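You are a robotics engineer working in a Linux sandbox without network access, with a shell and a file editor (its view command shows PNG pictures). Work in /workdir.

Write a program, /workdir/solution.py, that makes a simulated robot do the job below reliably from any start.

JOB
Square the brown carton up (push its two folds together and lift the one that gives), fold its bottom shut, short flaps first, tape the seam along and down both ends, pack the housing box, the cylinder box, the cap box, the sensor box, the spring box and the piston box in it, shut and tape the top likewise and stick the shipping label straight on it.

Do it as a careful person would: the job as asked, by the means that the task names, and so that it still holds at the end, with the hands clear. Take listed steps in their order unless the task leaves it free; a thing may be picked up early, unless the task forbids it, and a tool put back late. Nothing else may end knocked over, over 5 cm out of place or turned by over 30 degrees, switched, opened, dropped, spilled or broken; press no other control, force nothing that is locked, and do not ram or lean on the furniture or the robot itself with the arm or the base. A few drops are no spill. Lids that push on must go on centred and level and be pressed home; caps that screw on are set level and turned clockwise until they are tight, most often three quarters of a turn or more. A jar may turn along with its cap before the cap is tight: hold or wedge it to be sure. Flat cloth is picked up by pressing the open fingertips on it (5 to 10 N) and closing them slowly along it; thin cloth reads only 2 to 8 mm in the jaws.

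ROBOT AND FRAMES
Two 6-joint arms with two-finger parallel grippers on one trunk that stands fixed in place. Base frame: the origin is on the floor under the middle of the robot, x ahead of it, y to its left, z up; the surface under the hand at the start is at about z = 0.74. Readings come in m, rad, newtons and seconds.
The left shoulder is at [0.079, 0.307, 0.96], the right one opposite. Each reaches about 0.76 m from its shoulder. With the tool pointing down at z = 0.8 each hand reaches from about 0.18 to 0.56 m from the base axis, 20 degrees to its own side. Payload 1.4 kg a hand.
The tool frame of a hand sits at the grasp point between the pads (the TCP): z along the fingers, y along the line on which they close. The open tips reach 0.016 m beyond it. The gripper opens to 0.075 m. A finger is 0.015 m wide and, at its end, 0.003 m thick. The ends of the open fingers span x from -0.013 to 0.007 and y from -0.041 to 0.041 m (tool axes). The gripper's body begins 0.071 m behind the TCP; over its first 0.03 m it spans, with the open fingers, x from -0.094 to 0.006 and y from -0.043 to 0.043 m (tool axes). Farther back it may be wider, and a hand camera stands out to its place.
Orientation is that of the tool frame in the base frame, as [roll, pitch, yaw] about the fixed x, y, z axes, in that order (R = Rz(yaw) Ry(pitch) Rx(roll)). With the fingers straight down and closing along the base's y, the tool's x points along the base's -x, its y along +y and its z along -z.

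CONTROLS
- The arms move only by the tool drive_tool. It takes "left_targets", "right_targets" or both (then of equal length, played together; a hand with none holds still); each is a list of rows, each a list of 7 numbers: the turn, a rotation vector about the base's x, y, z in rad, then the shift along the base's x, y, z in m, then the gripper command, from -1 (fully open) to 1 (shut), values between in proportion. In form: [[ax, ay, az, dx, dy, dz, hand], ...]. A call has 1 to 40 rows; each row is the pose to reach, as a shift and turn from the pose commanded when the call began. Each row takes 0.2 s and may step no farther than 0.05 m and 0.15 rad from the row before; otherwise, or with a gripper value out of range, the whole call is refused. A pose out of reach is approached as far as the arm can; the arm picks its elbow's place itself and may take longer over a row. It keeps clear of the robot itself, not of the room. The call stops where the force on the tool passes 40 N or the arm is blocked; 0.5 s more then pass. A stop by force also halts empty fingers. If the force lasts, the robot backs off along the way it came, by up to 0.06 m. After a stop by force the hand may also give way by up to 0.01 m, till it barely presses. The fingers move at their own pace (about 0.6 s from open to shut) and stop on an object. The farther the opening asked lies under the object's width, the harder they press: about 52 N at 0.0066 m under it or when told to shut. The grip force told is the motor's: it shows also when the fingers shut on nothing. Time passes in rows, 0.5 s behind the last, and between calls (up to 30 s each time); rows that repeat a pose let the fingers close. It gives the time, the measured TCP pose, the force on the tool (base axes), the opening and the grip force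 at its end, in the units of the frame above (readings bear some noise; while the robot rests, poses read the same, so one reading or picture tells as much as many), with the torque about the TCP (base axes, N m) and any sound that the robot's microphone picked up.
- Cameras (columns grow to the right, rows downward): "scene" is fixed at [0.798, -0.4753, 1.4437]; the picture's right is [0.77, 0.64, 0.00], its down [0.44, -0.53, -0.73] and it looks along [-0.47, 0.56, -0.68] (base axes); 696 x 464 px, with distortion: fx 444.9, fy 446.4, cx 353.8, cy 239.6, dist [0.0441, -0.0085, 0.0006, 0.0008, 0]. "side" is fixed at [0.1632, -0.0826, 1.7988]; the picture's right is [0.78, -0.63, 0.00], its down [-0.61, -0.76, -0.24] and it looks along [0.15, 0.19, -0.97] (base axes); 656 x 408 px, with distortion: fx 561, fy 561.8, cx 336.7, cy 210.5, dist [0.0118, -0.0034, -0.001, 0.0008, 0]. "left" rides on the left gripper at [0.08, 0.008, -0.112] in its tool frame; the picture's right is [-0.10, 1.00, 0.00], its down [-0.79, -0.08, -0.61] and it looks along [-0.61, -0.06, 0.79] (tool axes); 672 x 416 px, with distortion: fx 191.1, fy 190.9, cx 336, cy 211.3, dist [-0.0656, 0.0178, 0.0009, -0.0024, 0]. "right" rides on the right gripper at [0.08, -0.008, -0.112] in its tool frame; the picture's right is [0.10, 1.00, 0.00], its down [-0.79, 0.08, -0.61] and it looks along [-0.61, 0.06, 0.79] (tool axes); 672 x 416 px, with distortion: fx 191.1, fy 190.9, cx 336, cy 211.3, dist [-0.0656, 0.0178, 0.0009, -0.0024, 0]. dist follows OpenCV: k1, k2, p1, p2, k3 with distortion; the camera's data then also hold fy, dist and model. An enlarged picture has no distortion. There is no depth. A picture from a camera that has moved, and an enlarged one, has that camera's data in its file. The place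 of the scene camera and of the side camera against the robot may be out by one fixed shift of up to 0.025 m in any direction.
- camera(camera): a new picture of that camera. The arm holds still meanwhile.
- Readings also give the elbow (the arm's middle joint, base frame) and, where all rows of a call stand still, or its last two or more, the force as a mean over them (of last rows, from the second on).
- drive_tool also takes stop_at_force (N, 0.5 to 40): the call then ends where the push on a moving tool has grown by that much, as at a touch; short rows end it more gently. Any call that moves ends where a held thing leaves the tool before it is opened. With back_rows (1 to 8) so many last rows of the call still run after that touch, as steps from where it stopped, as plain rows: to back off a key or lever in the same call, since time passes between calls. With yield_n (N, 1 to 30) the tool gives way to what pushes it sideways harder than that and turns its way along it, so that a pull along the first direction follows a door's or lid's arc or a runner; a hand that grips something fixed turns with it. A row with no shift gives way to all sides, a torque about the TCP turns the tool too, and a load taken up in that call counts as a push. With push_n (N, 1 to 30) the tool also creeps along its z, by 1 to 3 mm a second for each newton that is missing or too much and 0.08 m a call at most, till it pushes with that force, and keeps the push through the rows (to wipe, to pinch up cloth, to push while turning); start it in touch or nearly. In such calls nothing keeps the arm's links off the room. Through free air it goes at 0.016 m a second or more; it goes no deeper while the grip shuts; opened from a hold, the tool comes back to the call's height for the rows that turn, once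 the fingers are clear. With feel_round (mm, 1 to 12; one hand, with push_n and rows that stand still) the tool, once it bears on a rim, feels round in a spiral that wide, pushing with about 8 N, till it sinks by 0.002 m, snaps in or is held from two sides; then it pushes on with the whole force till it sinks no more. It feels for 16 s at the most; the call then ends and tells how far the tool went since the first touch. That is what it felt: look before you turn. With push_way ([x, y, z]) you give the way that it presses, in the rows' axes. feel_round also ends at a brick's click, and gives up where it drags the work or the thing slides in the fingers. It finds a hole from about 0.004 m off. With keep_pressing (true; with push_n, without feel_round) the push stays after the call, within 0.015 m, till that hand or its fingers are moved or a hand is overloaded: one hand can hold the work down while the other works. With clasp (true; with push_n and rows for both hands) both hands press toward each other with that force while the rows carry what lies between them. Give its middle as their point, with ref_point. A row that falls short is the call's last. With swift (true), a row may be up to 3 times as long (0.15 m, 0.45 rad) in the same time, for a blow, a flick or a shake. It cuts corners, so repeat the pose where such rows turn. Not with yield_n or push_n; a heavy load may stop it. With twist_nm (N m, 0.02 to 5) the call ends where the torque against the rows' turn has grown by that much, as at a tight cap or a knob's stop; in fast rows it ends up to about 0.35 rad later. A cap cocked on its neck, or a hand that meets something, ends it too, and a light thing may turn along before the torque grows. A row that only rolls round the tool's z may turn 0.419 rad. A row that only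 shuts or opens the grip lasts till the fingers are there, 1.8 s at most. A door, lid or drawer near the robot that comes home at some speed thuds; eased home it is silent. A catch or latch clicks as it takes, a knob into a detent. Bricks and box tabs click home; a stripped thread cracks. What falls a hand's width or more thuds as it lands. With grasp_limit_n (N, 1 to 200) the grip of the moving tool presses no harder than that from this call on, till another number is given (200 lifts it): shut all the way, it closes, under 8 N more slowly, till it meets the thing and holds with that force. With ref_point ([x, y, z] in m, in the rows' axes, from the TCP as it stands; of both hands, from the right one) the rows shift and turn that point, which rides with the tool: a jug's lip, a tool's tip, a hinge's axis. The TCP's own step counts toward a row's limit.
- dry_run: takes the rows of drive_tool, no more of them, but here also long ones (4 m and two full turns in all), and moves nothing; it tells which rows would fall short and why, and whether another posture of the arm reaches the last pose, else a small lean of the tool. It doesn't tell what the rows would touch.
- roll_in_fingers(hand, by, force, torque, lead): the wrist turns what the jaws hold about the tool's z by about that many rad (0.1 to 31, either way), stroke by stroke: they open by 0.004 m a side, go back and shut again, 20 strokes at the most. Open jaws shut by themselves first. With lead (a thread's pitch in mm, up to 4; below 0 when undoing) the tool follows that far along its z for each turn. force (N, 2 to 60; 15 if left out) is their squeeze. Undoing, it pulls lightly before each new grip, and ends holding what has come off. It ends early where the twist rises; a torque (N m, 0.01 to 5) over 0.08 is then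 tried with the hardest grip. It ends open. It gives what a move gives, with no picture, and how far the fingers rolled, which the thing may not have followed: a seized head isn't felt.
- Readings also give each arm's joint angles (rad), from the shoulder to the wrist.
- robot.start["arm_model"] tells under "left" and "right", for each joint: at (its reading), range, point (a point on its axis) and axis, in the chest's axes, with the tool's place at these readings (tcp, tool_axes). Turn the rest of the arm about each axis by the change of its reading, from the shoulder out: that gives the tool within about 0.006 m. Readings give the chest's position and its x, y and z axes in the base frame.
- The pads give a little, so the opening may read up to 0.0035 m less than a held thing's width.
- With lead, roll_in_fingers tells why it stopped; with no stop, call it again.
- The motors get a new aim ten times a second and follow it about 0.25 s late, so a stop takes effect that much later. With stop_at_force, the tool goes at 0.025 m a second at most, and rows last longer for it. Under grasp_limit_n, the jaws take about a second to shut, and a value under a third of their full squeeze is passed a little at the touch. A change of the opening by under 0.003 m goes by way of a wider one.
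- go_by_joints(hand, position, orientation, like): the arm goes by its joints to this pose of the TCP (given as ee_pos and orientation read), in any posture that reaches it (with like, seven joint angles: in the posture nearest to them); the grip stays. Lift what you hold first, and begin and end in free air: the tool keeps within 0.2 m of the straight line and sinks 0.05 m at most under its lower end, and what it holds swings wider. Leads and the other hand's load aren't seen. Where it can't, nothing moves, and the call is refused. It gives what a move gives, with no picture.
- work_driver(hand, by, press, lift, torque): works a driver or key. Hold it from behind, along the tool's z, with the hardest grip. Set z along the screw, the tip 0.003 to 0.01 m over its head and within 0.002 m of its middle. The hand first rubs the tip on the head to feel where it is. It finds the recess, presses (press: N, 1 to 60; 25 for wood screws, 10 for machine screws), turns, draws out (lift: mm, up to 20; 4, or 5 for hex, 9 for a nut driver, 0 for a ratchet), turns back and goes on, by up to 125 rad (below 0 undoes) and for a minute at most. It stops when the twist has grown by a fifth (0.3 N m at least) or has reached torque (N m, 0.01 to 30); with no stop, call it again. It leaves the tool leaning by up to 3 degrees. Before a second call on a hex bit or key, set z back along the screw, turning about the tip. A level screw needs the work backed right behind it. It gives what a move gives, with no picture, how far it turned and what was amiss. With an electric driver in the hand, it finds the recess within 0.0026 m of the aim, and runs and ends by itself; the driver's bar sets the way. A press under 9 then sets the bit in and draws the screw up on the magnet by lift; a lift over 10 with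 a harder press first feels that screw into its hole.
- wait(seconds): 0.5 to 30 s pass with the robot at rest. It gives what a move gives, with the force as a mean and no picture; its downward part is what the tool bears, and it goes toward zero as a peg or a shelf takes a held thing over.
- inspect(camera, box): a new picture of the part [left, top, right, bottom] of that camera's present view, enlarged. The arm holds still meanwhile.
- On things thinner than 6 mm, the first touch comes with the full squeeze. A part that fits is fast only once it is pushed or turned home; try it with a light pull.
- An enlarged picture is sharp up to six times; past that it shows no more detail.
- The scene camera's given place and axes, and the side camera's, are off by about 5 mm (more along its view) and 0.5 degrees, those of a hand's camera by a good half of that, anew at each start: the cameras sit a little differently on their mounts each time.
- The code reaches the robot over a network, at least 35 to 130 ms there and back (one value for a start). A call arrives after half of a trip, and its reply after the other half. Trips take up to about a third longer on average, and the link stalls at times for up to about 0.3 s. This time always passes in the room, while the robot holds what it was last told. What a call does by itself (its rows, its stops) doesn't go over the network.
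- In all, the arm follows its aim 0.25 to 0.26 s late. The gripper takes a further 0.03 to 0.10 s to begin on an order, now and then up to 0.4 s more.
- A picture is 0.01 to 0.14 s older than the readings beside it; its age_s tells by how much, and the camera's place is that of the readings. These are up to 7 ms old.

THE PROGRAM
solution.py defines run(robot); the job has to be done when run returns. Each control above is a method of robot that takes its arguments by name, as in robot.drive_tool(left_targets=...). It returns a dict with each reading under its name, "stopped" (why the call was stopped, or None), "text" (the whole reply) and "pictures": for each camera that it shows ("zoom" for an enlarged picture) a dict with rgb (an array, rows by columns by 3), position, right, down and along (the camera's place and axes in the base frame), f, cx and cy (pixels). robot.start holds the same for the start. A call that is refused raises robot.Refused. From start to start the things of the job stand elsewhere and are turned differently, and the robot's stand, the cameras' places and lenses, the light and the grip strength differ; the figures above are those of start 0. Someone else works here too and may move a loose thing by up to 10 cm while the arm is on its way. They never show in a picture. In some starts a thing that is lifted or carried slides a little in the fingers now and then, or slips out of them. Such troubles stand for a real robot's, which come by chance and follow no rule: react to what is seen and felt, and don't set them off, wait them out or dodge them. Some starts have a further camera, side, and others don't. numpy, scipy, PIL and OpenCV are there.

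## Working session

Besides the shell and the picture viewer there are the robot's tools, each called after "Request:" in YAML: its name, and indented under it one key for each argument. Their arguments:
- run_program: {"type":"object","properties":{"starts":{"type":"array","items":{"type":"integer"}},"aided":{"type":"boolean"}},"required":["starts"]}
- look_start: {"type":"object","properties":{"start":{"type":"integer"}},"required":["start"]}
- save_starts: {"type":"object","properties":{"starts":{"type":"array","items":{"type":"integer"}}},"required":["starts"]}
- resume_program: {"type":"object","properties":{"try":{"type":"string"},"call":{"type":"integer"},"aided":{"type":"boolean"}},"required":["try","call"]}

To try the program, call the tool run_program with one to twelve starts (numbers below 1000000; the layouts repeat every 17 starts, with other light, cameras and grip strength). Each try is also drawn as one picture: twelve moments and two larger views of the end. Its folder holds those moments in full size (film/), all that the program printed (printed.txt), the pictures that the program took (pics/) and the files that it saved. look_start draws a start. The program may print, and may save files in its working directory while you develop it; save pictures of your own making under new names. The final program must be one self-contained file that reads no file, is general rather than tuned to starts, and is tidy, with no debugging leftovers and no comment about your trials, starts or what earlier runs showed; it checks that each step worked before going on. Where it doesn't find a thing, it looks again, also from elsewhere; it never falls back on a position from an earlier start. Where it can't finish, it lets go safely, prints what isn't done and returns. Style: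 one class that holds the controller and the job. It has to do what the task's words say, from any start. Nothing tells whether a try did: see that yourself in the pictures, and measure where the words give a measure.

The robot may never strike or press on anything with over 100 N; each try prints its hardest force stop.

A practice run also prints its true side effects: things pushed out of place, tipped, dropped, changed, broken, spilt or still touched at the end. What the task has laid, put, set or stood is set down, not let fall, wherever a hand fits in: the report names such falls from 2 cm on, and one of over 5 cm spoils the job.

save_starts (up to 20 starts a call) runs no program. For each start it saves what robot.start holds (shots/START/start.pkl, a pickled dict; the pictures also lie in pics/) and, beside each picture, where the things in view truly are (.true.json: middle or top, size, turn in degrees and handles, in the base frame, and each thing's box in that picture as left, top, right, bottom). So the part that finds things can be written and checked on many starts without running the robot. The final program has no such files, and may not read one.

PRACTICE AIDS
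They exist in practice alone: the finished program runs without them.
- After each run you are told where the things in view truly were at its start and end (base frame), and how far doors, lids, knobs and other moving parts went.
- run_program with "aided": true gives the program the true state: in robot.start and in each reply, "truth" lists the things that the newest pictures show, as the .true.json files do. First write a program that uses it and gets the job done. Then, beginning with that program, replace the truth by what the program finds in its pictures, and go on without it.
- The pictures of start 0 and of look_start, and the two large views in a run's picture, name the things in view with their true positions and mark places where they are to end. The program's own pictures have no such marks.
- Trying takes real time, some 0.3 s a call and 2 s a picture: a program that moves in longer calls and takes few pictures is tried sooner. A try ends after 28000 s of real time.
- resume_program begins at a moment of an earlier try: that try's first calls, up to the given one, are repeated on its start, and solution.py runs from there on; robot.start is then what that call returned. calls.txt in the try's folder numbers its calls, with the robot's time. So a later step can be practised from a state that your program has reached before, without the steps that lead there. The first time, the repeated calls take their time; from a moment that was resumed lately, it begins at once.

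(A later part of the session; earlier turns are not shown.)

```bash
cd /workdir; cat src/f_core.py src/h_carton.py src/i_job.py
```

```text
class Packer:
    """Controls the robot and does the job."""

    def __init__(self, robot):
        self.robot = robot
        self.readings = robot.start
        self.cameras = {name: picture for name, picture in robot.start["pictures"].items() if name != "zoom"}
        self.errors = {name: np.zeros(18 if name in HANDS else 6) for name in self.cameras}
        self.casts = {}
        self.places = {}
        self.carton = self.gun_home = None
        self.outcomes = ()
        self.done = set()
        self.room = self.table = np.full(FLOOR.shape[:2], 1, np.float32)
        self.sent = {hand: self.read_pose(hand) for hand in HANDS}
        self.aims = {hand: Aim(*self.sent[hand], WIDE) for hand in HANDS}
        self.unsure = set()
        self.drag = {hand: np.zeros(6) for hand in HANDS}

    # ------------------------------------------------------------ readings

    def call(self, control, **arguments):
        reply = getattr(self.robot, control)(**arguments)
        if "left_ee_pos" in reply:
            self.readings = reply
        return reply

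    def read_pose(self, hand):
        return (vec(*self.readings[hand + "_ee_pos"]),
                Rotation.from_euler("xyz", self.readings[hand + "_orientation"]).as_matrix())

    def opening(self, hand):
        return self.readings[hand + "_opening"]

    def true_pose(self, hand, read=None, errors=None):
        """Where the tool truly is when its pose reads so."""
        errors = self.errors[hand] if errors is None else errors
        arm = chain(hand, joints_for(hand, *(read or self.read_pose(hand)))[0] + errors[:6])
        tilt, pivot = from_rotvec(errors[15:18]), vec(0.4, 0, TABLE)
        return pivot + errors[12:15] + tilt @ (arm.tcp - pivot), tilt @ arm.rot

    def joints(self, hand, aim):
        """The joint angles, as they would read, that put the tool truly at the aim, and their room."""
        errors = self.errors[hand]
        tilt, pivot = from_rotvec(-errors[15:18]), vec(0.4, 0, TABLE)
        joints, room = joints_for(hand, pivot + tilt @ (aim.pos - errors[12:15] - pivot), tilt @ aim.rot)
        joints -= errors[:6]
        return joints, min(joint_room(joints), room + 0.1)

    def aim_at(self, hand, joints):
        return Aim(*self.true_pose(hand, chain(hand, vec(*joints))[:2]), self.aims[hand].opening,
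                   load=self.aims[hand].load)

    # ------------------------------------------------------------ moving

    def command(self, hand, aim, drag):
        joints = loaded(hand, aim, self.joints(hand, aim)[0]) + drag
        return chain(hand, np.clip(joints, JOINT_RANGE[:, 0] + 0.02, JOINT_RANGE[:, 1] - 0.02))[:2]

    def move(self, *steps):
        """Takes the hands through the steps, in as few calls as may be."""
        paths = {hand: [self.aims[hand]] for step in steps for hand in aims_of(step)}
        for index, step in enumerate(steps):
            ends = {hand: (path[-1], getattr(step, hand) or path[-1]) for hand, path in paths.items()}
            count = max(self.rows_between(hand, *ends[hand], step.pace) for hand in paths)
            for hand, (start, end) in ends.items():
                paths[hand] += [blend(start, end, row / count) for row in range(1, count + 1)] + [end] * step.hold
            if step.grips or step.exact or index == len(steps) - 1:
                for first in range(1, len(paths[hand]), 40):
                    self.drive({hand: path[first:first + 40] for hand, path in paths.items()})
                if step.exact:
                    self.settle(step)
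                paths = {hand: [self.aims[hand]] for hand in paths}
            for hand in aims_of(step) if step.grips else ():
                if not max(step.grips - 0.006, 0.0004) < self.opening(hand) < step.grips + 0.005:
                    raise RuntimeError(f"the {hand} hand does not hold what it should")

    def settle(self, step):
        """Nudges the hands till they are at their aims, but for the way in which they press."""
        for _ in range(3):
            nudged = {}
            for hand, aim in aims_of(step).items():
                pos, rot = self.true_pose(hand)
                miss = aim.pos - pos + (aim.rot - rot) @ aim.at
                miss -= unit(aim.force) * (miss @ unit(aim.force))
                if np.linalg.norm(miss) > 0.002:
                    nudge = np.clip(0.8 * miss, -0.012, 0.012)
                    nudged[hand] = [aim._replace(pos=self.aims[hand].pos + share * nudge) for share in (0.4, 0.8, 1)]
            if not nudged:
                return
            self.drive(nudged)

    def rows_between(self, hand, start, end, pace):
        (pos0, rot0), (pos1, rot1) = (self.command(hand, aim, 0) for aim in (start, end))
        return int(max(np.linalg.norm(pos1 - pos0) / pace, np.linalg.norm(to_rotvec(rot1 @ rot0.T)) / 0.12)) + 1

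    def rows_for(self, hand, path):
        """The rows that take a hand along a path, leading each joint by what its friction holds it back."""
        (sent_pos, sent_rot), before, rows = self.sent[hand], self.joints(hand, self.aims[hand])[0], [np.zeros(7)]
        for aim in path:
            joints, last = self.joints(hand, aim)[0], from_rotvec(rows[-1][:3])
            self.drag[hand], before = np.clip(self.drag[hand] + 2 * (joints - before), -JOINT_DRAG, JOINT_DRAG), joints
            pos, rot = self.command(hand, aim, self.drag[hand])
            turned = from_rotvec(at_most(to_rotvec(rot @ sent_rot.T @ last.T), 0.145)) @ last
            moved = rows[-1][3:6] + at_most(pos - sent_pos - rows[-1][3:6], 0.049)
            rows.append(np.r_[to_rotvec(turned), moved, 1 - 2 * aim.opening / WIDE])
        return np.array(rows)

    def drive(self, paths):
        """Sends the hands along paths of equal length, going on past rows that fall only a little short."""
        rows = {hand: self.rows_for(hand, path) for hand, path in paths.items()}
        reply = self.call("drive_tool", **{hand + "_targets": rows[hand][1:].tolist() for hand in paths})
        if reply["stopped"]:
            for hand in HANDS:
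                self.sent[hand] = self.read_pose(hand)
                self.aims[hand] = Aim(*self.true_pose(hand), self.aims[hand].opening, load=self.aims[hand].load)
            self.unsure = set(HANDS)
            raise RuntimeError(reply["stopped"])
        shorts = {hand: (int(row), float(metres), float(radians)) for hand, row, metres, radians in re.findall(
            r"(left|right) hand out of reach.*?row (\d+).*?short by (\S+) m and (\S+) rad", reply["text"])}
        done = min([row for row, _, _ in shorts.values()] + [len(path) for path in paths.values()])
        for hand, path in paths.items():
            (before, row), (_, metres, radians) = rows[hand][done - 1:done + 1], shorts.get(hand, ZERO)
            self.sent[hand] = (self.sent[hand][0] + row[3:6] + at_most((before - row)[3:6], metres),
                               from_rotvec(row[:3] + at_most((before - row)[:3], radians)) @ self.sent[hand][1])
            self.aims[hand] = path[done - 1]
        self.unsure |= set(shorts)
        for hand, (_, metres, radians) in shorts.items():
            if metres > 0.03 or radians > 0.14:
                raise RuntimeError(f"the {hand} hand cannot reach where it should")
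        if any(path[done:] for path in paths.values()):
            self.drive({hand: path[done:] for hand, path in paths.items()})

    def body(self, hand, aim):
        joints, room = self.joints(hand, aim)
        told = loaded(hand, aim, joints)
        balls, arm = hand_balls(round(aim.opening, 3)), chain(hand, told)
        links = link_balls(arm)
        return Body(np.vstack([placed(np.vstack([balls, aim.load.balls]), aim.pos, aim.rot), links[-2:]]),
                    placed(balls, arm.tcp, arm.rot), links[:-2],
                    min(room - 0.1, joint_room(told), 2 * (JOINT_GIVE - np.abs(told - joints).max()),
                        6 * (TOOL_GIVE - np.linalg.norm(arm.tcp - aim.pos))))

    def clearance(self, own, other, solids):
        """The room to spare between one arm's body and the other's, the stand, walls and solids."""
        real = np.vstack([own.hand, own.links])
        least = min(gap(np.vstack([own.hand, own.told, own.links[-3:] + (0, 0, 0, 0.014)]), STAND) - 0.015,
                    gap(real, solids), (on_floor(self.room, real) - real[:, 3]).min())
        if other is not None:
            least = min(least, apart(real, np.vstack([other.hand, other.links])) - 0.01,
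                        apart(own.links, np.vstack(other[1:3])) - 0.05, apart(own.told, other.links) - 0.05)
        return least

    def obstacles(self, without=()):
        """The parts of all things that stand on the table."""
        parts = [TABLE_TOP] + (self.carton.parts() if self.carton and "carton" not in without else [])
        for name, place in self.places.items():
            if name not in without and name != "carton":
                parts += THINGS[name].model(*place)
        return parts

    def travel(self, hand, goal):
        """Takes a hand through free air to an aim, round whatever is in the way."""
        solids, other = planes(self.obstacles()), self.body(OTHER[hand], self.aims[OTHER[hand]])
        first, last = (np.clip(self.joints(hand, aim)[0], *JOINT_RANGE.T) for aim in (self.aims[hand], goal))

        def on_the_way(joints):
            return self.aim_at(hand, joints)._replace(opening=goal.opening)

        def spare(joints):
            return self.clearance(self.body(hand, on_the_way(joints)), other, solids)

        def between(stops):
            return np.vstack([np.linspace(a, b, int(np.abs((b - a) * JOINT_LEVER).sum() / 0.04) + 2)[1:]
                              for a, b in zip(stops, stops[1:])])

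        ends = [(joints, min(spare(joints), 0.02) - 0.003) for joints in (first, last)]
        chance = np.random.default_rng(0)
        detours = [[np.clip(first + share * (last - first) + chance.normal(0, size, 6) / np.sqrt(JOINT_LEVER),
                            JOINT_RANGE[:, 0] + 0.05, JOINT_RANGE[:, 1] - 0.05) for share in shares]
                   for size in np.linspace(0.05, 0.4, 250) for shares in ((0.5,), (0.1, 0.9))]
        best = (-np.inf, None)
        for stops in [[]] + detours:
            path, worst = between([first, *stops, last]), 0
            for joints in chance.permutation(path):
                wanted = min(0.02, *(end + 0.1 * np.abs((joints - at) * JOINT_LEVER).sum() for at, end in ends))
                worst = min(worst, spare(joints) - wanted)
                if worst < best[0]:
                    break
            else:
                best = (worst, path)
            if best[0] >= 0:
                break
        if best[0] < -0.022:
            raise RuntimeError(f"there is no free way for the {hand} hand")
        self.move(*(Step(**{hand: aim}, pace=0.04) for aim in [*map(on_the_way, best[1][:-1]), goal]))

    def park(self, *hands):
        for hand in hands:
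            if np.abs(self.joints(hand, self.aims[hand])[0] - PARKED).max() > 0.02:
                self.travel(hand, self.aim_at(hand, PARKED))
            if hand in self.unsure:
                self.unsure.remove(hand)
                self.call("go_by_joints", hand=hand, position=self.sent[hand][0].tolist(),
                          orientation=Rotation.from_matrix(self.sent[hand][1]).as_euler("xyz").tolist(),
                          like=list(self.readings[hand + "_joint angles"]))

    # ------------------------------------------------------------ planning

    def busy(self, hand):
        """Whether a hand presses on something or carries it."""
        return bool(self.aims[hand].force.any() or self.aims[hand].load.name)

    def margins(self, steps, solids):
        """For each aim of the steps, the room to spare in the joints and round the arm, in metres."""
        margins, bodies = [], {hand: self.body(hand, self.aims[hand]) for hand in HANDS if self.busy(hand)}
        for step in steps:
            bodies.update({hand: self.body(hand, aim) for hand, aim in aims_of(step).items()})
            for hand in aims_of(step):
                margins += [0.1 * bodies[hand].room, self.clearance(bodies[hand], bodies.get(OTHER[hand]), solids)]
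        return margins

    def footing(self, rim, solids, site):
        """The room to spare round a carton's rim at a site, and between its foot and the table's edge."""
        balls = placed(rim, vec(*site[:2], 0), turn(Z, site[2]))
        return [gap(balls, solids), on_floor(self.room, balls).min() - 0.02,
                on_floor(self.table, 0.75 * balls[:, :2] + 0.25 * site[:2]).min()]

    def plan(self, recipes, site, without=("carton",), roaming=None, reserved=()):
        """Chooses the recipes' arguments, and a site for a `roaming` carton, so that most room is left."""
        solids = planes(self.obstacles(without))
        footing = partial(self.footing, roaming and rim_balls(roaming), planes([*self.obstacles(without), *reserved]))
        sites = [(0.15, site[0], 0.65), (-0.4, site[1], 0.4), (-160, site[2], 30)] if roaming else []
        low, best, high = np.reshape(sum((list(recipe.choices) for recipe in recipes), sites), (-1, 3)).T
        liked = 1 + np.clip((best - low) / (high - low), 0.02, 0.98)

        @lru_cache(None)
        def judge(index, place, choice):
            steps = recipes[index].steps(*choice)
            return steps, self.margins(at_site(place, steps), solids)

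        def outcome(shares):
            values = iter(low + (shares - 1) * (high - low))
            place = vec(*islice(values, 3)) if roaming else site
            judged = [judge(index, tuple(place), tuple(islice(values, len(recipe.choices))))
                      for index, recipe in enumerate(recipes)]
            margins = sum((margins for _, margins in judged), footing(place) * 4 if roaming else [])
            lack = np.maximum(1 - np.array(margins) / EASE, 0)
            return Plan(min(margins), place, [steps for steps, _ in judged],
                        np.r_[lack * (1 + np.minimum(lack, 3)), 0.7 * (shares - liked)])

        def cost(shares):
            return np.linalg.norm(outcome(shares).costs)

        if len(liked) == 0 or cost(liked) == 0:
            return outcome(liked)
        chance, starts = np.random.default_rng(0), [liked]
        for _ in range(6000 if roaming else 12):
            shares = np.clip(liked + chance.normal(0.1, 0.15, len(liked)), 1.02, 1.98)
            shares[:len(sites)] = chance.uniform(1, 2, len(sites))
            if len(starts) < 120 and (not roaming or min(footing(low + (shares - 1) * (high - low))) > 0):
                starts.append(shares)
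        ends = []
        for shares in sorted(starts, key=cost)[:5 if roaming else 2]:
            ends.append(optimize.least_squares(lambda x: outcome(x).costs, shares, bounds=(1, 2), diff_step=0.002,
                                               x_scale=0.03, ftol=0.003, max_nfev=25).x)
            if cost(ends[-1]) < 1:
< truncated lines 268-412 >
...carton may be afterwards; a look decides between them.
        """
        steps = self.steps_for(recipe, self.carton.site)
        self.park(*set(HANDS) - set(aims_of(steps[0])))
        self.approach(at_site(self.carton.site, steps)[0])
        views = self.watch(self.carton.centre(), 0.27) + [self.look(hand) for hand in aims_of(steps[0])]
        seen, share = self.fit_carton(views, self.carton, False)
        if share < 0.45 or np.linalg.norm(seen.centre() - self.carton.centre()) > 0.015:
            raise RuntimeError("the carton has moved")
        self.carton, self.outcomes = seen, (*(seen._replace(**change) for change in changes), seen)
        self.move(*at_site(seen.site, steps))
        if changes:
            self.see()

    def site_for(self, recipes, carton=None):
        """A better site for these recipes than the carton's own, or None if that will do."""
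        carton = carton or self.carton
        here = min(self.plan(recipes, carton.site).margin,
                   *self.footing(rim_balls(carton), planes(self.obstacles(["carton"])), carton.site))
        if here > 0.002:
            return None
        there = self.plan(recipes, carton.site, roaming=carton)
        return there.site if there.margin > here + 0.003 else None

    def square_up(self):
        for _ in range(3):
            site = self.site_for([squaring(), ROLL_UP, pinching(90)]) if self.carton.corner < 12 else None
            if site is None:
                break
            self.perform(carrying(pressing(), pressing(), seen_from(self.carton.site, site), 1.8), {"site": site})
        self.perform(squaring(), {"corner": 88}, {"corner": 35})

    def stand_up(self):
        self.perform(ROLL_UP, *({"lying": False, "corner": corner} for corner in (85, 65)))

    def tuck_bottom(self):
        square, tuck = self.carton._replace(corner=90), tucking(TABLE + RIM, 170)
        if max(square.upper) < 12:
            site = self.plan([tuck, pinching(90)], square.site, roaming=square).site
            self.perform(carrying(pinching(self.carton.corner), pinching(92), seen_from(square.site, site)),
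                         {"site": site, "corner": 90})
        self.perform(tuck, {"upper": (90, 0, 90, 0)})

    def lay_down(self):
        site = self.carton.site + OFF_MIDDLE * heading(self.carton.site[2] + 90)
        self.perform(ROLL_DOWN, Carton(site, 90, lower=90)._asdict())

    def turn_upright(self):
        site = self.carton.site - OFF_MIDDLE * heading(self.carton.site[2] + 90)
        self.perform(ROLL_OVER, {"site": site, "lying": False})

    def tow(self, recipes, liked, reserved=()):
        """Drags the standing carton to where these recipes have most room."""
        hold, friction = towing(self.carton.centre()[2]), 0.3 + 0.25 * len(self.done & set(BOXES))
        site = self.plan([*recipes, hold], liked, roaming=self.carton, reserved=reserved).site
        if not alike(site, self.carton.site):
            self.perform(carrying(hold, hold, seen_from(self.carton.site, site), friction), {"site": site})

    def tuck_top(self):
        tuck = tucking(TABLE + FACE, 124)
        self.tow([tuck], TUCKING_SITE)
        self.perform(tuck, *({"upper": (right, 0, left, 0)} for right, left in ((65, 65), (65, 15), (15, 65))))

    # ------------------------------------------------------------ taking things up

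    def locate(self, name):
        """Looks all over the table for a thing that is not where it was."""
        place = self.find(name, self.look_round(OVER_MIDDLE + OVER_SIDE), self.haunt(name, True))
        if place is None:
            raise RuntimeError(f"the {name} is not to be seen")
        self.places[name] = place

    def take(self, name, recipe):
        """Takes up a thing by a recipe in the frame of its place, after a look from just above it."""
        for _ in range(4):
            if name not in self.places:
                self.locate(name)
            place = self.places[name]
            turns = (0, 180) if name in BOXES else (0,)
            plan = min((self.plan([recipe], place + (0, 0, by), [name, "board"]) for by in turns),
                       key=lambda plan: np.linalg.norm(plan.costs))
            self.places[name], steps = plan.site, plan.steps[0]
            self.approach(at_site(plan.site, steps)[0])
            views = self.watch(vec(*place[:2], TABLE), 0.27) + [self.look(hand) for hand in aims_of(steps[0])]
            if not self.update(name, views, True):
                del self.places[name]
            elif alike(self.places[name], plan.site):
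                self.update(name, views[-1:])
                self.move(*at_site(self.places[name], steps))
                return self.places.pop(name)
        raise RuntimeError(f"the {name} does not lie still")

    def true_grasp(self, hand, views, parts, grasp):
        """How a hand truly holds a thing with these parts."""
        pos, rot = self.true_pose(hand)

        def changed(x):
            return grasp[0] + x[:3], from_rotvec(x[3:]) @ grasp[1]

        def model(x):
            axes = rot @ changed(x)[1].T
            return [part._replace(pos=pos - axes @ changed(x)[0], rot=axes) for part in parts]

        x, _, share = fit(views, model, np.zeros(6), (0.008, 0.001, 0.004, 0.015, 0.06, 0.015))
        self.log("   grasp", f3(x[:3] * 1e3, 1), f3(np.degrees(x[3:]), 1), round(share, 2))
        return changed(x if share > 0.4 else np.zeros(6))

    def gun_grasp(self):
        views = self.watch(self.aims["right"].pos, 0.25) + [self.look("right")]
        return self.true_grasp("right", views, lying_gun(0, 0, 0), GUN_GRASP)

    # ------------------------------------------------------------ sealing

    def seal(self, end):
        """Shuts the long flaps that face up and tapes them."""
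        centre = self.carton.centre()[2]
        shutting, *later = {"bottom": (shutting_bottom, ROLL_DOWN, ROLL_OVER),
                            "top": (shutting_top, Recipe(labelling, []))}[end]
        if "gun" not in self.places:
            self.locate("gun")
        if max(self.carton.upper[1::2]) < 12:
            self.tow([shutting(), taping(centre), *later], TAPING_SITE, [self.room_for_gun()])
        bent = max(self.carton.upper[1], 0)
        changes = [{"upper": (90, far, 90, near)} for far, near in ((90, 90), (50, 50), (40, 5), (15, 50))]
        self.perform(shutting(bent) if bent < 30 else shutting_again(centre, bent), *changes)
        if min(self.carton.upper[1::2]) < 78:
            raise RuntimeError("the long flaps did not shut")
        self.carton = self.carton._replace(**changes[0])
        self.outcomes = tuple(self.carton._replace(**change) for change in changes[:2])
        place = self.take("gun", Recipe(taking_gun, []))
        self.gun_home = place if self.gun_home is None else self.gun_home
        self.tape()
        self.put_gun_back()
        if not np.nanmin(self.tape_profile(self.see())) > 0.2:
            raise RuntimeError("the tape has a gap")
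        self.done.add(end)

    def room_for_gun(self):
        """The space that the carton must leave for the hand that takes the gun."""
        body = self.body("right", at_site(self.places["gun"], taking_gun())[1].right)
        return shadow(np.vstack([body.hand, body.links]) + (0, 0, 0, 0.008), self.carton.centre()[2] + FACE)

    def tape(self):
        centre, site = self.carton.centre()[2], self.carton.site
        self.travel("right", at_site(site, self.steps_for(taping(centre), site))[0].right)
        first, *steps = at_site(site, self.steps_for(taping(centre, self.gun_grasp()), site))
        self.move(first._replace(left=None) if self.busy("left") else first, *steps)

    def tape_profile(self, views):
        """How much yellower the seam is than the card beside it, from the left leg's end to the right one's."""
        top, rot = self.carton.centre() + FACE * Z, turn(Z, self.carton.site[2])
        depths = np.arange(0.014, 0.036, 0.01)
        spots = ([(-END * X - depth * Z, -X) for depth in depths[::-1]]
                 + [(x * X, Z) for x in np.linspace(-0.1, 0.1, 21)] + [(END * X - depth * Z, X) for depth in depths])
        profile = np.full(len(spots), np.nan)
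        for index, (spot, normal) in enumerate(spots):
            points = top + (spot + np.outer((-0.008, 0.008, -0.045, 0.045), Y)) @ rot.T
            for view in views:
                pixels, facing = project(view, points), unit(view["pose"][0] - points[0]) @ rot @ normal
                if facing > 0.25 and sample(view["free"], pixels).min() > 0.9:
                    yellow = sample(view["tone"], pixels) @ (1, -1, 0)
                    profile[index] = np.fmax(profile[index], yellow[:2].min() - yellow[2:].mean())
        return profile

    def put_gun_back(self):
        self.park("left")
        self.approach(at_site(self.gun_home, taking_gun())[-1])
        above, beside, down, low, high = at_site(self.gun_home, taking_gun(self.gun_grasp()))
        self.move(high, low._replace(pace=0.012), down._replace(pace=0.004, hold=1, grips=None))
        self.places["gun"], self.gun_home = self.gun_home, None
        self.move(beside._replace(hold=3), above)

    # ------------------------------------------------------------ packing and labelling

    def pack(self, name):
        if not self.busy("left"):
            if not self.done & set(BOXES) or self.plan([stowing(name)], self.carton.site).margin < -0.01:
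                self.tow([stowing(box) for box in BOXES if box not in self.done], PACKING_SITE)
            self.park("right")
            self.take(name, taking_box(name, BOARD_TOP))
        self.approach(at_site(self.carton.site, self.steps_for(stowing(name), self.carton.site))[0])
        grasp = self.true_grasp("left", [self.look("left")], box_parts(name, 0, 0, 0), box_grasp(name))
        self.perform(stowing(name, grasp))
        self.done.add(name)

    def lay_label(self):
        self.park("left")
        if not self.busy("right"):
            self.places["label"] = self.take("label", Recipe(taking_label, []))
        self.approach(at_site(self.carton.site, self.steps_for(Recipe(labelling, []), self.carton.site))[0])
        views = self.watch(self.carton.centre() + 0.08 * Z, 0.2) + [self.look("right")]
        seen, share = self.fit_carton(views, self.carton, False)
        if share < 0.45 or not alike(seen.site, self.carton.site):
            raise RuntimeError("the carton has moved")
        hanging, _, share = fit(views, lambda x: label_parts(LABEL_SPOT + vec(0.016, 0, x[3]), x[4], *x[:3]),
                                np.r_[self.carton.site, CARTON_TOP + 0.079, 46], (0.01, 0.01, 10, 0.004, 4))
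        if share < 0.4:
            raise RuntimeError("the label does not hang in the fingers as it should")
        self.move(*at_site(seen.site, at_site(seen_from(hanging[:3], self.carton.site), labelling()[1:])))
        self.done.add("laid")

    def press_label(self):
        views, site = self.see(), self.carton.site
        place, share = self.refind(views, lambda x: label_parts(CARTON_TOP * Z, 0, *x),
                                   site + turn(Z, site[2]) @ LABEL_SPOT, PLACE_DOUBT, (), True)
        if share < 0.5:
            raise RuntimeError("the label is not on the carton")
        steps = at_site(place, self.steps_for(dabbing(), place))
        self.park("left")
        self.approach(steps[0])
        self.move(*steps)
        self.done.add("pressed")

    # ------------------------------------------------------------ the job

    def undone(self):
        """The stages that are still to do, by how the carton was last seen: words and action."""
        done, carton = self.done, self.carton or Carton(ZERO)
        turned, long_flaps_bent = carton.lower > 0, max(carton.upper[1::2]) > 12
        return [(words, action) for words, action, finished in (
            ("find the things", self.survey, "survey" in done),
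            ("square the carton up", self.square_up, carton.corner > 70 or not carton.lying),
            ("stand it on end", self.stand_up, turned or not carton.lying),
            ("fold the short bottom flaps", self.tuck_bottom, turned or long_flaps_bent or min(carton.upper[::2]) > 80),
            ("shut and tape the bottom", partial(self.seal, "bottom"), "bottom" in done),
            ("lay the carton down", self.lay_down, turned),
            ("turn it upright", self.turn_upright, turned and not carton.lying),
            *((f"pack the {name} box", partial(self.pack, name), name in done) for name in BOXES),
            ("fold the short top flaps", self.tuck_top, turned and (long_flaps_bent or min(carton.upper[::2]) > 50)),
            ("shut and tape the top", partial(self.seal, "top"), "top" in done),
            ("lay the label on", self.lay_label, "laid" in done),
            ("press the label down", self.press_label, "pressed" in done)) if not finished]

    def let_go(self):
        """Takes the force off both hands and draws them back; they keep only what they carry."""
        eased, back = {}, {}
        for hand, aim in self.aims.items():
            here = Aim(*self.true_pose(hand), aim.opening, load=aim.load)
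            if aim.load.name and (self.opening(hand) > 0.012 or aim.load.name == "label"):
                eased[hand], back[hand] = here, shifted(here, np.clip(1.0 - here.pos[2], 0.02, 0.12) * Z)
            else:
                opening = min(self.opening(hand) + 0.008, WIDE) if aim.opening == 0 else aim.opening
                eased[hand] = here._replace(opening=opening, load=NO_LOAD)
                back[hand] = shifted(eased[hand], 0.015 * Z - 0.05 * here.rot[:, 2])
            if min(self.margins([Step(**{hand: back[hand]})], STAND)) < -0.012:
                back[hand] = eased[hand]
        self.move(Step(**eased, pace=0.01, hold=3), Step(**back, pace=0.01))

    def recover(self):
        """After trouble: frees the hands, puts the gun back and looks at the carton anew."""
        self.let_go()
        if self.aims["right"].load.name == "gun" and self.gun_home is not None:
            self.put_gun_back()
        self.park(*HANDS)
        if "survey" in self.done:
            self.see()

    def attempt(self, action):
        """Tells whether an action went through without trouble."""
        try:
            action()
        except (RuntimeError, self.robot.Refused) as trouble:
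            print("Trouble:", trouble)
            return False
        return True

    def work(self):
        tries, sound = Counter(), True
        while sound and (stages := self.undone()) and tries[stages[0][0]] < TRIES:
            words, action = stages[0]
            tries[words] += 1
            sound = any(self.attempt(each) for each in (action, self.recover, self.recover, self.recover))
        if not sound:
            self.attempt(self.let_go)
        self.attempt(partial(self.park, *HANDS))
        if self.undone():
            print("Not done:", ", ".join(words for words, _ in self.undone()))


def run(robot):
    Packer(robot).work()
```

```bash
cd /workdir; cat dev.py; cat /tmp/whole.py; cat tools/sum.py; cat solution.py
```

```text
"""dev wrapper: builds job from src/, logs calls, compares with truth, saves state for resume"""
import sys,os,glob,pickle,json,time,traceback,copy
os.environ.setdefault('OMP_NUM_THREADS','1'); os.environ.setdefault('OPENBLAS_NUM_THREADS','1')
SRC=''.join(open(_f).read() for _f in sorted(glob.glob('/workdir/src/*.py'))); open('job.py','w').write(SRC); exec(compile(SRC,os.path.abspath('job.py'),'exec'))
def f3(v,n=3): return ('['+' '.join(f'{x:.{n}f}' for x in v)+']').replace('-0 ','0 ').replace('-0]','0]')
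Load.__new__.__defaults__=(None,)
def restore(s,res):
    s.unsure=set(); s.done={'survey'}; s.outcomes=(); s.gun_home=None; s.__dict__.update(pickle.load(open(res,'rb')))
    s.aims={h:a if a.load.centre is not None else a._replace(load=NO_LOAD) for h,a in s.aims.items()}
class Dev(Packer):
    def __init__(s,robot,res=None):
        s.fh=open('log.txt','w'); s.rec=open('rec.pkl','wb'); s.n=0; s.truth={}; s.seen={}; s.t0=time.time(); s.npic=0
        if res:
            restore(s,res); s.robot=robot
        else:
            super().__init__(robot); s.note('start',{},robot.start)
    def log(s,*a): print(*a,file=s.fh,flush=True)
    def keep(s,tag):
        pickle.dump({k:v for k,v in s.__dict__.items() if k not in('robot','fh','rec','t0','npic','V','chunk','after','roller','stop','maxfail','nfail')},open(f'state_{tag}.pkl','wb'))
        s.log(f'=== {tag} call {s.n} t={s.readings["time_s"]:.0f} real={time.time()-s.t0:.0f} cpu={time.process_time():.0f}')
    def note(s,control,a,r):
        pickle.dump((s.n,control,a,{**r,'pictures':{k:{**p,'rgb':cv2.imencode('.png',p['rgb'])[1]} for k,p in (r.get('pictures') or {}).items() if control in('start','camera','inspect')}}),s.rec); s.rec.flush()
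        o=[]
        if control not in('camera','inspect'): s.fresh=set()
        for t in r.get('truth') or []:
            k=t['name']; s.truth[k]=t; s.fresh.add(k)
            if 'now' in t:
                a=''.join(w[0] if w!='back' else 'k' for w in k.split()[2:]); b=t['now']
                if a not in('kw','rw') and abs(s.seen.get(a,0)-b)>1.5: o.append(f'{a}={b:.0f}'); s.seen[a]=b
            elif 'centre' in t and 'hose' not in k:
                a=k.split()[-1] if 'box' not in k else k.split()[0]; b=np.r_[np.array(t['centre'])*1e3,t['yaw'],t['tilt']]
                if k in s.seen and np.abs(s.seen[k]-b).max()>2.5: o.append(a+f3(b,0)); s.seen[k]=b
                s.seen.setdefault(k,b)
        if any(x.startswith('carton') for x in o): o=[x for x in o if not x.startswith(tuple(BOXES))]
        return ' '.join(o)
    def call(s,control,**a):
        r=super().call(control,**a); s.n+=1; s.extra=s.note(control,a,r)
        ex=[l[:160] for l in r['text'].split('\n') if l and not l.startswith(('stops so far','left_','right_','chest','time_s','left joints allow','right joints allow','taken','hardest press','head pan'))]
        if ex and control=='drive_tool': s.extra+=' !! '+' | '.join(ex)
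        if control!='drive_tool' and s.extra: s.log(f'#{s.n}',s.extra)
        return r
    chunk=40
    def drive(s,steps):
        n=len(next(iter(steps.values()))); k=40 if any(f.name=='travel' for f in traceback.extract_stack()) else s.chunk
        for i in range(0,n,k): s.drive1({h:P[i:i+k] for h,P in steps.items()})
    after=None
    def drive1(s,steps):
        try: super().drive(steps)
        finally:
            fr=[f for f in traceback.extract_stack() if f.filename.endswith('job.py') and f.name not in('move','travel','drive','settle')] or traceback.extract_stack()[-3:-2]
            o=f'#{s.n} {fr[-1].name[:7]}'
            for h,P in steps.items():
                p,R=s.true_pose(h); a=P[-1]; F=np.array(s.readings[h+'_force']); e=(p+R@a.at-a.pos-a.rot@a.at)*1e3
                o+=f' {h[0].upper()}'+(f'e{f3(e,0)}' if abs(e).max()>3 else '')+(f'F{f3(F,0)}' if abs(F).max()>4 else '')
                if s.readings[h+'_grip_force']>3 and s.opening(h)>.0002: o+=f" op{s.opening(h)*1e3:.1f}"
            if s.after==s.roller: s.roller(' '.join(re.findall('heard: (.*)',s.extra)))
            elif not(fr[-1].name in('survey','park','approach') and not s.extra):
                s.log(o,s.extra)
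                if s.after: s.after()
    def fit_carton(s,views,carton,widely):
        c,sh=super().fit_carton(views,carton,widely); o=f'   fit{len(views)}{"W"*widely} {sh:.2f} {f3(c.site*[1e3,1e3,1],0)} c{c.corner:.0f} {f3(c.upper,0)}'
        t=s.true_carton()
        if t: o+=' err'+f3(np.r_[(c.centre()-t[0]-s.gauge)*1e3,wrap(c.site[2]-t[1],180)],0)
        if sh>.45: s.log(o)
        s.npic+=1; cv2.imwrite(f'fit{s.n}_{s.npic}.jpg',np.hstack([crop(v,c.parts(),c.centre(),.24,360) for v in views])); return c,sh
    def true_carton(s):
        W={k:s.truth['brown carton'+k] for k in('',' back wall',' left wall',' right wall') if 'brown carton'+k in s.fresh}
        for a,b in(('',' back wall'),(' left wall',' right wall')):
            if a in W and b in W: p,q=np.array(W[a]['centre']),np.array(W[b]['centre']); return (p+q)/2,(azimuth(q-p) if a else W[a]['yaw'])
    def plan(s,recipes,site,*a,**k):
        t=time.time(); p=super().plan(recipes,site,*a,**k)
        if (p.margin<.006 or k.get('roaming')) and 'spy' not in recipes[0].steps.__qualname__: s.log(f'   plan {" ".join(r.steps.__qualname__[:7] for r in recipes)} m{p.margin*1e3:.0f}',f3(p.site*[1e3,1e3,1],0) if k.get('roaming') else '',f'{time.time()-t:.0f}s')
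        return p
    def stages(s,*names):
        for n in names:
            try: getattr(s,n.split('-')[0])(*n.split('-')[1:]) if isinstance(n,str) else n()
            except Exception as e:
                s.log('FAIL',n,repr(e) if isinstance(e,RuntimeError) else repr(e)+' '.join(f'{f.name}:{f.lineno}' for f in traceback.extract_tb(e.__traceback__))); s.keep('fail'); s.carton and s.watch(s.carton.centre(),.25); return False
            if n=='survey': s.compare()
            s.keep(n if isinstance(n,str) else n.__name__)
        return True
    gauge=np.zeros(3); nstage=0; stop=None
    def attempt(s,action):
        n='-'.join([action.func.__name__,*action.args]) if isinstance(action,partial) else action.__name__
        if n==s.stop: raise SystemExit
        def act():
            try: action()
            except Exception as e:
                s.log('FAIL',n,repr(e)[:200],' '.join(f'{f.name}:{f.lineno}' for f in traceback.extract_tb(e.__traceback__)[1:5 if isinstance(e,RuntimeError) else 20])); s.nfail=getattr(s,'nfail',0)+1; s.keep(f'fail{s.n}')
                if s.nfail>s.maxfail: s.carton and s.watch(s.carton.centre(),.25); raise SystemExit
                raise
        ok=super().attempt(act)
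        if ok and n=='survey': s.compare()
        if ok: s.keep(n+(str(s.n) if n=='recover' or os.path.exists(f'state_{n}.pkl') else ''))
        return ok
    maxfail=3
    def work(s):
        if type(s).__name__=='Dev': sys.stdout=open(os.devnull,'w')
        try: super().work(); s.log('END',[w for w,_ in s.undone()][:1])
        except SystemExit: s.log('STOPPED')
    def tape_profile(s,views):
        p=super().tape_profile(views); s.log('   tape',f3(p[[0,1,2,3,8,13,18,23,24,25,26]]*100,0),f'min{np.nanmin(p)*100:.0f}'); cv2.imwrite(f'tape{s.n}.png',unroll(s,views)); return p
    def gun_grasp(s): s.grasp=super().gun_grasp(); return s.grasp
    def roller(s,x=''):
        a=s.aims['right']; p,R=s.true_pose('right'); g=getattr(s,'grasp',GUN_GRASP); G=R@g[1].T; C=turn(Z,-s.carton.site[2]); top=s.carton.centre()+FACE*Z
        o=f"#{s.n} {x} tilt{np.degrees(np.arctan2(-G[2,0],(C@G)[0,0])):.0f} ax{f3(np.degrees(C@G[:,2])[::2],0)} aim{f3(C@(a.pos+a.rot@a.at-top)*1e3,0)} is{f3(C@(p+R@a.at-top)*1e3,0)}"
        if 'red tape gun' in s.fresh: o+=' true-est'+f3(C@(s.truth['red tape gun']['centre']+s.gauge-p+G@g[0])*1e3,0)
        s.log(o)
    def compare(s):
        t=s.truth.get('brown carton back wall')
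        if t: s.gauge=np.r_[(s.places['carton']+.075*heading(s.places['carton'][2])-t['centre'])[:2],0]
        o=''
        for n,p in s.places.items():
            t=s.truth.get({'carton':'brown carton','gun':'red tape gun','label':'shipping label','board':'order board'}.get(n,n+' box'))
            if t:
                c=np.array(t['centre'])+(.075*heading(t['yaw']) if n=='carton' else 0)
                o+=f' {n[:3]}'+f3(np.r_[(p[:2]-c[:2])*1e3,wrap(p[2]-t['yaw']-(90 if n=='label' else 0),360 if n in('gun','label') else 180)],0)
        s.log('err',o)
def paint(v,parts,dim=True):
    im=np.ascontiguousarray((v['rgb']*((.7+.3*v['free'][...,None]) if dim else 1))[...,::-1].astype(np.uint8))
    if parts:
        o=outline(v,parts)
        for p,i in zip(o.pixel,o.inner): cv2.circle(im,tuple(np.round(p).astype(int).tolist()),1,(255,0,255) if i else (0,0,255),-1)
    return im
def records(run):
    f=open(run+'/rec.pkl','rb')
    while True:
        try: n,c,a,r=pickle.load(f)
        except EOFError: return
        for p in r['pictures'].values(): p['rgb']=cv2.imdecode(p['rgb'],1)
        yield n,c,a,r
class Replay:
    Refused=ValueError
    def __init__(s,run): s.it=records(run); s.start=next(s.it)[3]
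    def __getattr__(s,k):
        def f(**a):
            n,c,_,r=next(s.it); assert c==k,(n,c,k); return r
        return f
def crop(v,parts,p,r,size=260):
    c=project(v,p)[0]; k=size/2/(r*v['focal'][0]/max(.05,(p-v['pose'][0])@v['pose'][1][:,2]))
    im=cv2.warpAffine(np.ascontiguousarray((v['rgb']*(.8+.2*v['free'][...,None]))[...,::-1]),np.array([[k,0,size/2-k*c[0]],[0,k,size/2-k*c[1]]]),(size,size),flags=cv2.INTER_CUBIC).clip(0,255).astype(np.uint8)
    if parts:
        o=outline(v,parts)
        for q,i in zip((o.pixel-c)*k+size/2,o.inner): cv2.circle(im,tuple(np.round(q).astype(int).tolist()),1,(255,255,0) if i else (255,0,255),-1)
    return im
def roll(d,x,z,tilt,along=0,up=0,y=-.003,**how):
    a=holding(GUN_LOAD,d.grasp,vec(x,y,d.carton.centre()[2]+FACE+z),turn(Y,tilt)@turn(X,90),ROLLER,vec(along,0,up))
    d.move(*at_site(d.carton.site,[Step(right=a,**{'pace':.006,**how})]))
def shot(d,p,r,cams=('scene','side'),size=300):
    p=d.carton.centre()+turn(Z,d.carton.site[2])@vec(*p)
    vs=[v for v in d.watch(p,r) if v['camera'] in cams]+[d.look(h) for h in HANDS if h in cams]
    d.V=getattr(d,'V',[])+[np.vstack([(255*(crop(v,None,p,r,size)/255)**.75).astype(np.uint8) for v in vs])]; cv2.imwrite('/workdir/v/a.png',np.hstack(d.V))
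def unroll(d,views,c=None):
    """the seam's band, unrolled: left wall, top, right wall; best view of each"""
    c=c or d.carton; o=[]; R=turn(Z,c.site[2]); top=c.centre()+FACE*Z
    vv=np.arange(.06,-.06,-.001)[:,None,None]*Y
    for n,P in((-X,-END*X+np.arange(-.09,0,.001)[:,None]*Z),(Z,np.arange(-END,END,.001)[:,None]*X),(X,END*X-np.arange(0,.09,.001)[:,None]*Z)):
        Q=top+(P+vv)@R.T; m=Q.mean((0,1))
        v=max(views,key=lambda v:sample(v['free'],project(v,Q)).mean()**3*min(v['focal'][0],900)*((v['pose'][0]-m)@R@n)/np.linalg.norm(v['pose'][0]-m)**2)
        im=sample(v['rgb'],project(v,Q)); im=(im*150/np.median(im[...,0])).clip(0,255); im[:4,::10]=255; o+=[im,0*im[:,:2]]
    return np.hstack(o)[...,::-1].astype(np.uint8)
def tips(d):
    def f(x=''):
        C=turn(Z,-d.carton.site[2]); o=f'#{d.n}'; O=vec(*d.carton.site[:2],TABLE)
        for h in HANDS:
            a=d.aims[h]; p,R=d.true_pose(h); o+=f' {h[0].upper()}{f3(C@(p+R@a.at-O)*1e3,0)}z{(a.pos+a.rot@a.at-O)[2]*1e3:.0f} F{f3((C@d.readings[h+"_force"])[::2],0)}'
        t=d.truth['brown carton']; w=[d.truth['brown carton '+k+' wall']['now'] for k in('left','right') if 'brown carton '+k+' wall' in d.fresh]
        d.log(o,f"c{f3(C@(t['centre']+d.gauge-O)*1e3,0)} y{wrap(t['yaw']-d.carton.site[2]):.0f} t{t['tilt']:.0f} w{f3(w[:1],1)}")
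    d.roller=d.after=f
import sys; sys.path.insert(0,'/workdir')
from dev import *
def run(robot):
    d=Dev(robot); d.work()
"""short summary of the logs of a batch"""
import sys,glob,re
for r in sorted(glob.glob(f'/workdir/runs/{sys.argv[1]}*'),key=lambda r:int(r.split('start')[1])):
    L=open(r+'/log.txt').read().split('\n'); st=[l for l in L if l.startswith('===')]; n=int(r.split('start')[1])
    print(f'--- {r[14:]} (L{n%17})',st[-1][4:] if st else '',L[-2][:40])
    for l in L:
        if l.startswith('FAIL'): f=re.sub(r"RuntimeError|; the commanded pose.*'|[(')]",'',l[5:])[:170]
        elif l.startswith('=== fail'): print('  #'+l.split()[3],f)
        elif re.match(r'=== (?!recover)\S+\d call',l): print('  again',l.split()[1])
import sys; sys.path.insert(0,'/workdir')
from dev import *
def run(robot):
    d=Dev(robot,f'/workdir/runs/073_start{os.getcwd().split("start")[1]}/state_survey.pkl')
    def left(back=0.0, up=0.0, force=ZERO): return touching(vec(-END - back, 0, TABLE + 0.0015 + up), leaning(32, 0, -Y), 0, force, CORNER)
    def right(angle, radius=0.15, force=0): return touching(vec(0.111 + radius * cos(angle), 0, TABLE + 0.004 + radius * sin(angle)), leaning(-32, 0, -Y), 0, -force * X, CORNER)
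    M=lambda *s: d.move(*at_site(d.carton.site,s))
    d.approach(at_site(d.carton.site,[Step(left(.012,.05),shifted(right(0,.165),.05*Z))])[0]); tips(d)
    M(Step(left(.01,0,-2*Z),shifted(right(0,.163),-.0025*Z,force=-2*Z),.005))
    M(Step(left(.002,.002),right(0,.154),.005,exact=True)); d.keep('pre')
    for f in (4,9,14,18): M(Step(left(0,0,f*X-f*.3*Z),right(0,force=f),.008))
    for a in (2,4,7,10,15,20): M(Step(left(0,0,14*X-5*Z),right(a,force=14),.008))
```

```bash
cd /workdir; sed -n 262,342p src/f_core.py; sed -n 1,72p src/h_carton.py
```

```text
                starts.append(shares)
        ends = []
        for shares in sorted(starts, key=cost)[:5 if roaming else 2]:
            ends.append(optimize.least_squares(lambda x: outcome(x).costs, shares, bounds=(1, 2), diff_step=0.002,
                                               x_scale=0.03, ftol=0.003, max_nfev=25).x)
            if cost(ends[-1]) < 1:
                break
        return outcome(min(ends, key=cost))

    # ------------------------------------------------------------ looking

    def camera_pose(self, view, errors):
        pos, rot = view["given"]
        if view["camera"] not in HANDS:
            return pos + errors[:3], from_rotvec(errors[3:]) @ rot
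        (read_pos, read_rot), (true_pos, true_rot) = view["read"], self.true_pose(view["camera"], view["read"], errors)
        return (true_pos + true_rot @ (read_rot.T @ (pos - read_pos) + errors[6:9]),
                true_rot @ from_rotvec(errors[9:12]) @ read_rot.T @ rot)

    def optics(self, camera, picture):
        view = {"camera": camera, "read": camera in HANDS and self.read_pose(camera), "maps": {},
                "given": (vec(*picture["position"]), frame(vec(*picture["along"]), x=vec(*picture["right"]))),
                "focal": vec(picture["f"], picture.get("fy", picture["f"])), "middle": vec(picture["cx"], picture["cy"]),
                "dist": vec(*picture.get("dist", np.zeros(5)))}
        view["pose"] = self.camera_pose(view, self.errors[camera])
        return view

    def develop(self, camera, picture):
        """A picture with its optics, its colours freed of the cast, and a mask of the robot's arms."""
        view = self.optics(camera, picture)
        view["rgb"] = cv2.GaussianBlur(np.asarray(picture["rgb"], np.float32), (0, 0), 0.7)
        logs = np.log(view["rgb"] + 4)
        tone = np.dstack([logs[..., 0] - logs[..., 1], logs[..., 2] - logs[..., 1], logs.mean(2)])
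        if camera not in self.casts:
            self.casts[camera] = colour_cast(view, tone)
        view["tone"] = tone - self.casts[camera]
        height, width = tone.shape[:2]
        grid = np.stack(np.meshgrid(np.arange(2, width, 4), np.arange(2, height, 4)), -1)
        ways, hidden = rays(view, grid), False
        for hand in HANDS:
            balls = np.vstack(self.body(hand, Aim(*self.true_pose(hand), self.opening(hand)))[::2])
            offsets, radii = balls[:, :3] - view["pose"][0], balls[:, 3] + (0.003 if hand == camera else 0.01)
            tangents = (offsets ** 2).sum(1) - radii ** 2
            hidden |= (ways @ offsets[tangents > 0.003].T > np.sqrt(tangents[tangents > 0.003])).any(1)
        if view["pose"][0][0] < 0.2:
            hidden |= first_hits(view["pose"][0], ways, [BEAM])[1] == 0
        view["free"] = cv2.resize(1 - hidden.reshape(grid.shape[:2]).astype(np.float32), (width, height))
        return view

    def look(self, camera):
        return self.develop(camera, self.call("camera", camera=camera)["pictures"][camera])

    def watch(self, point, radius):
        """Enlarged views of a place from the fixed cameras."""
        views = []
        for camera in sorted(set(self.cameras) - set(HANDS)):
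            optics = self.optics(camera, self.cameras[camera])
            half = radius * optics["focal"] / np.linalg.norm(point - optics["pose"][0])
            size = np.shape(self.cameras[camera]["rgb"])[1::-1]
            box = np.clip(project(optics, point) + [-half, half], 0, size).astype(int)
            if (box[1] - box[0] > 0.8 * half).all():
                views.append(self.develop(camera, self.call("inspect", camera=camera, box=box.ravel().tolist())["pictures"]["zoom"]))
        return views

    def find(self, name, views, region, least=0.45):
        """Seeks a thing within a region of FLOOR and gives its place, or None."""
        thing, others = THINGS[name], self.obstacles([name, "board"])
        best, merit = None, 0
        for middle in patches(mosaic(views, thing.colour, thing.height) * region, thing.width, region, thing.patches):
            near = best_views(views, vec(*middle, TABLE + thing.height), 0.02 + 0.7 * thing.width, 5)
            for view in near[:3]:
                rough = search([view], thing.model, middle, 0.015 + thing.width / 3, thing.yaws, others[1:],
                               0.004 + thing.width / 30)
                for _, *guess in rough[rough[:, 0] > max(merit, 0.15)][:2]:
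                    place, _, share = fit([view], lambda x: thing.model(*x), guess, PLACE_DOUBT,
                                          (0.012, 0.007, 0.004), others[1:])
                    if share > least and gap(np.array([[*place[:2], TABLE + 0.02, 0.015]]), planes(others)) > 0:
                        support = share * np.mean([search([each], thing.model, place[:2], 0.008, place[2:], others[1:],
                                                          0.004)[0, 0] for each in near])
                        best, merit = (place, support) if support > merit else (best, merit)
        return best

    # ------------------------------------------------------------ working on the carton

    def refind(self, views, model, guess, spread, screens, widely):
        """Fits a model that begins with x, y and yaw, seeking it round about if need be: numbers and share."""
        found = [fit(views, model, guess, spread, screens=screens)[::2]]
        middle = np.mean([part.pos for part in model(guess)], 0)
        for view in best_views(views, middle, 0.15, 2) if widely and found[0][1] < 0.72 else ():
            for _, *place in search([view], lambda *site: model(np.r_[site, guess[3:]]), guess[:2], 0.14,
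                                    guess[2] + np.arange(-48, 49, 8), screens, 0.01)[:3]:
                found.append(fit(views, model, np.r_[place, guess[3:]], spread, screens=screens)[::2])
        return max(found, key=lambda result: result[1])

    def fit_carton(self, views, carton, widely):
        def shaped(x):
            return carton._replace(site=x[:3], corner=x[3], upper=x[4:])

        spread = np.r_[PLACE_DOUBT, 0.5 if carton.lower or carton.corner < 5 else 8,
                       np.where(np.abs(carton.upper) < 10, 2, 12)]
        x, share = self.refind(views, lambda x: shaped(x).parts(), np.r_[carton.site, carton.corner, carton.upper],
                               spread, self.obstacles(["carton", "board"])[1:], widely)
        return shaped(x), share

    def see(self):
        """Looks at the carton with all cameras: it is in one of the states `outcomes`, or as it was."""
        states = self.outcomes = self.outcomes or (self.carton,)
        self.carton = states[0]
        x, y, height = self.carton.centre()
        site, idle = vec(x, y, self.carton.site[2]), [hand for hand in HANDS if not self.busy(hand)]
        self.approach(*at_site(site, self.steps_for(watching(height, site[2], idle), site, ())))
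        views = self.watch(states[0].centre(), 0.27) + [self.look(hand) for hand in HANDS]
        for widely in (False, True):
            carton, share = max((self.fit_carton(views, state, widely) for state in states), key=lambda seen: seen[1])
            if share > 0.72:
                break
        if share < 0.5:
            raise RuntimeError("the carton is not as it should be")
        self.carton, self.outcomes = carton, ()
        for name in ("gun", "board"):
            if name in self.places:
                self.update(name, views)
        return views

    def update(self, name, views, widely=False):
        """Corrects a thing's place by the views; tells whether they show it."""
        place, share = self.refind(views, lambda x: THINGS[name].model(*x), self.places[name], PLACE_DOUBT,
                                   self.obstacles([name, "board"])[1:], widely)
        if share > 0.65:
            self.places[name] = place
        return share > 0.65

    def approach(self, step):
        """Takes the hands to a step, first the one that would be in the other's way."""
        def room(hand):
            other = OTHER[hand]
            return self.clearance(self.body(hand, getattr(step, hand)), self.body(other, self.aims[other]), STAND)

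        for hand in sorted(aims_of(step), key=room, reverse=True):
            self.travel(hand, getattr(step, hand))

    def steps_for(self, recipe, site, without=("carton",)):
        plan = self.plan([recipe], site, without)
        if plan.margin < -0.02:
            raise RuntimeError("there is no room to work")
        return plan.steps[0]

    def perform(self, recipe, *changes):
        """Goes to a recipe's first step, checks from there where the carton is, and goes through the rest.

        Each of the `changes` tells how the carton may be afterwards; a look decides between them.
        """
        steps = self.steps_for(recipe, self.carton.site)
```

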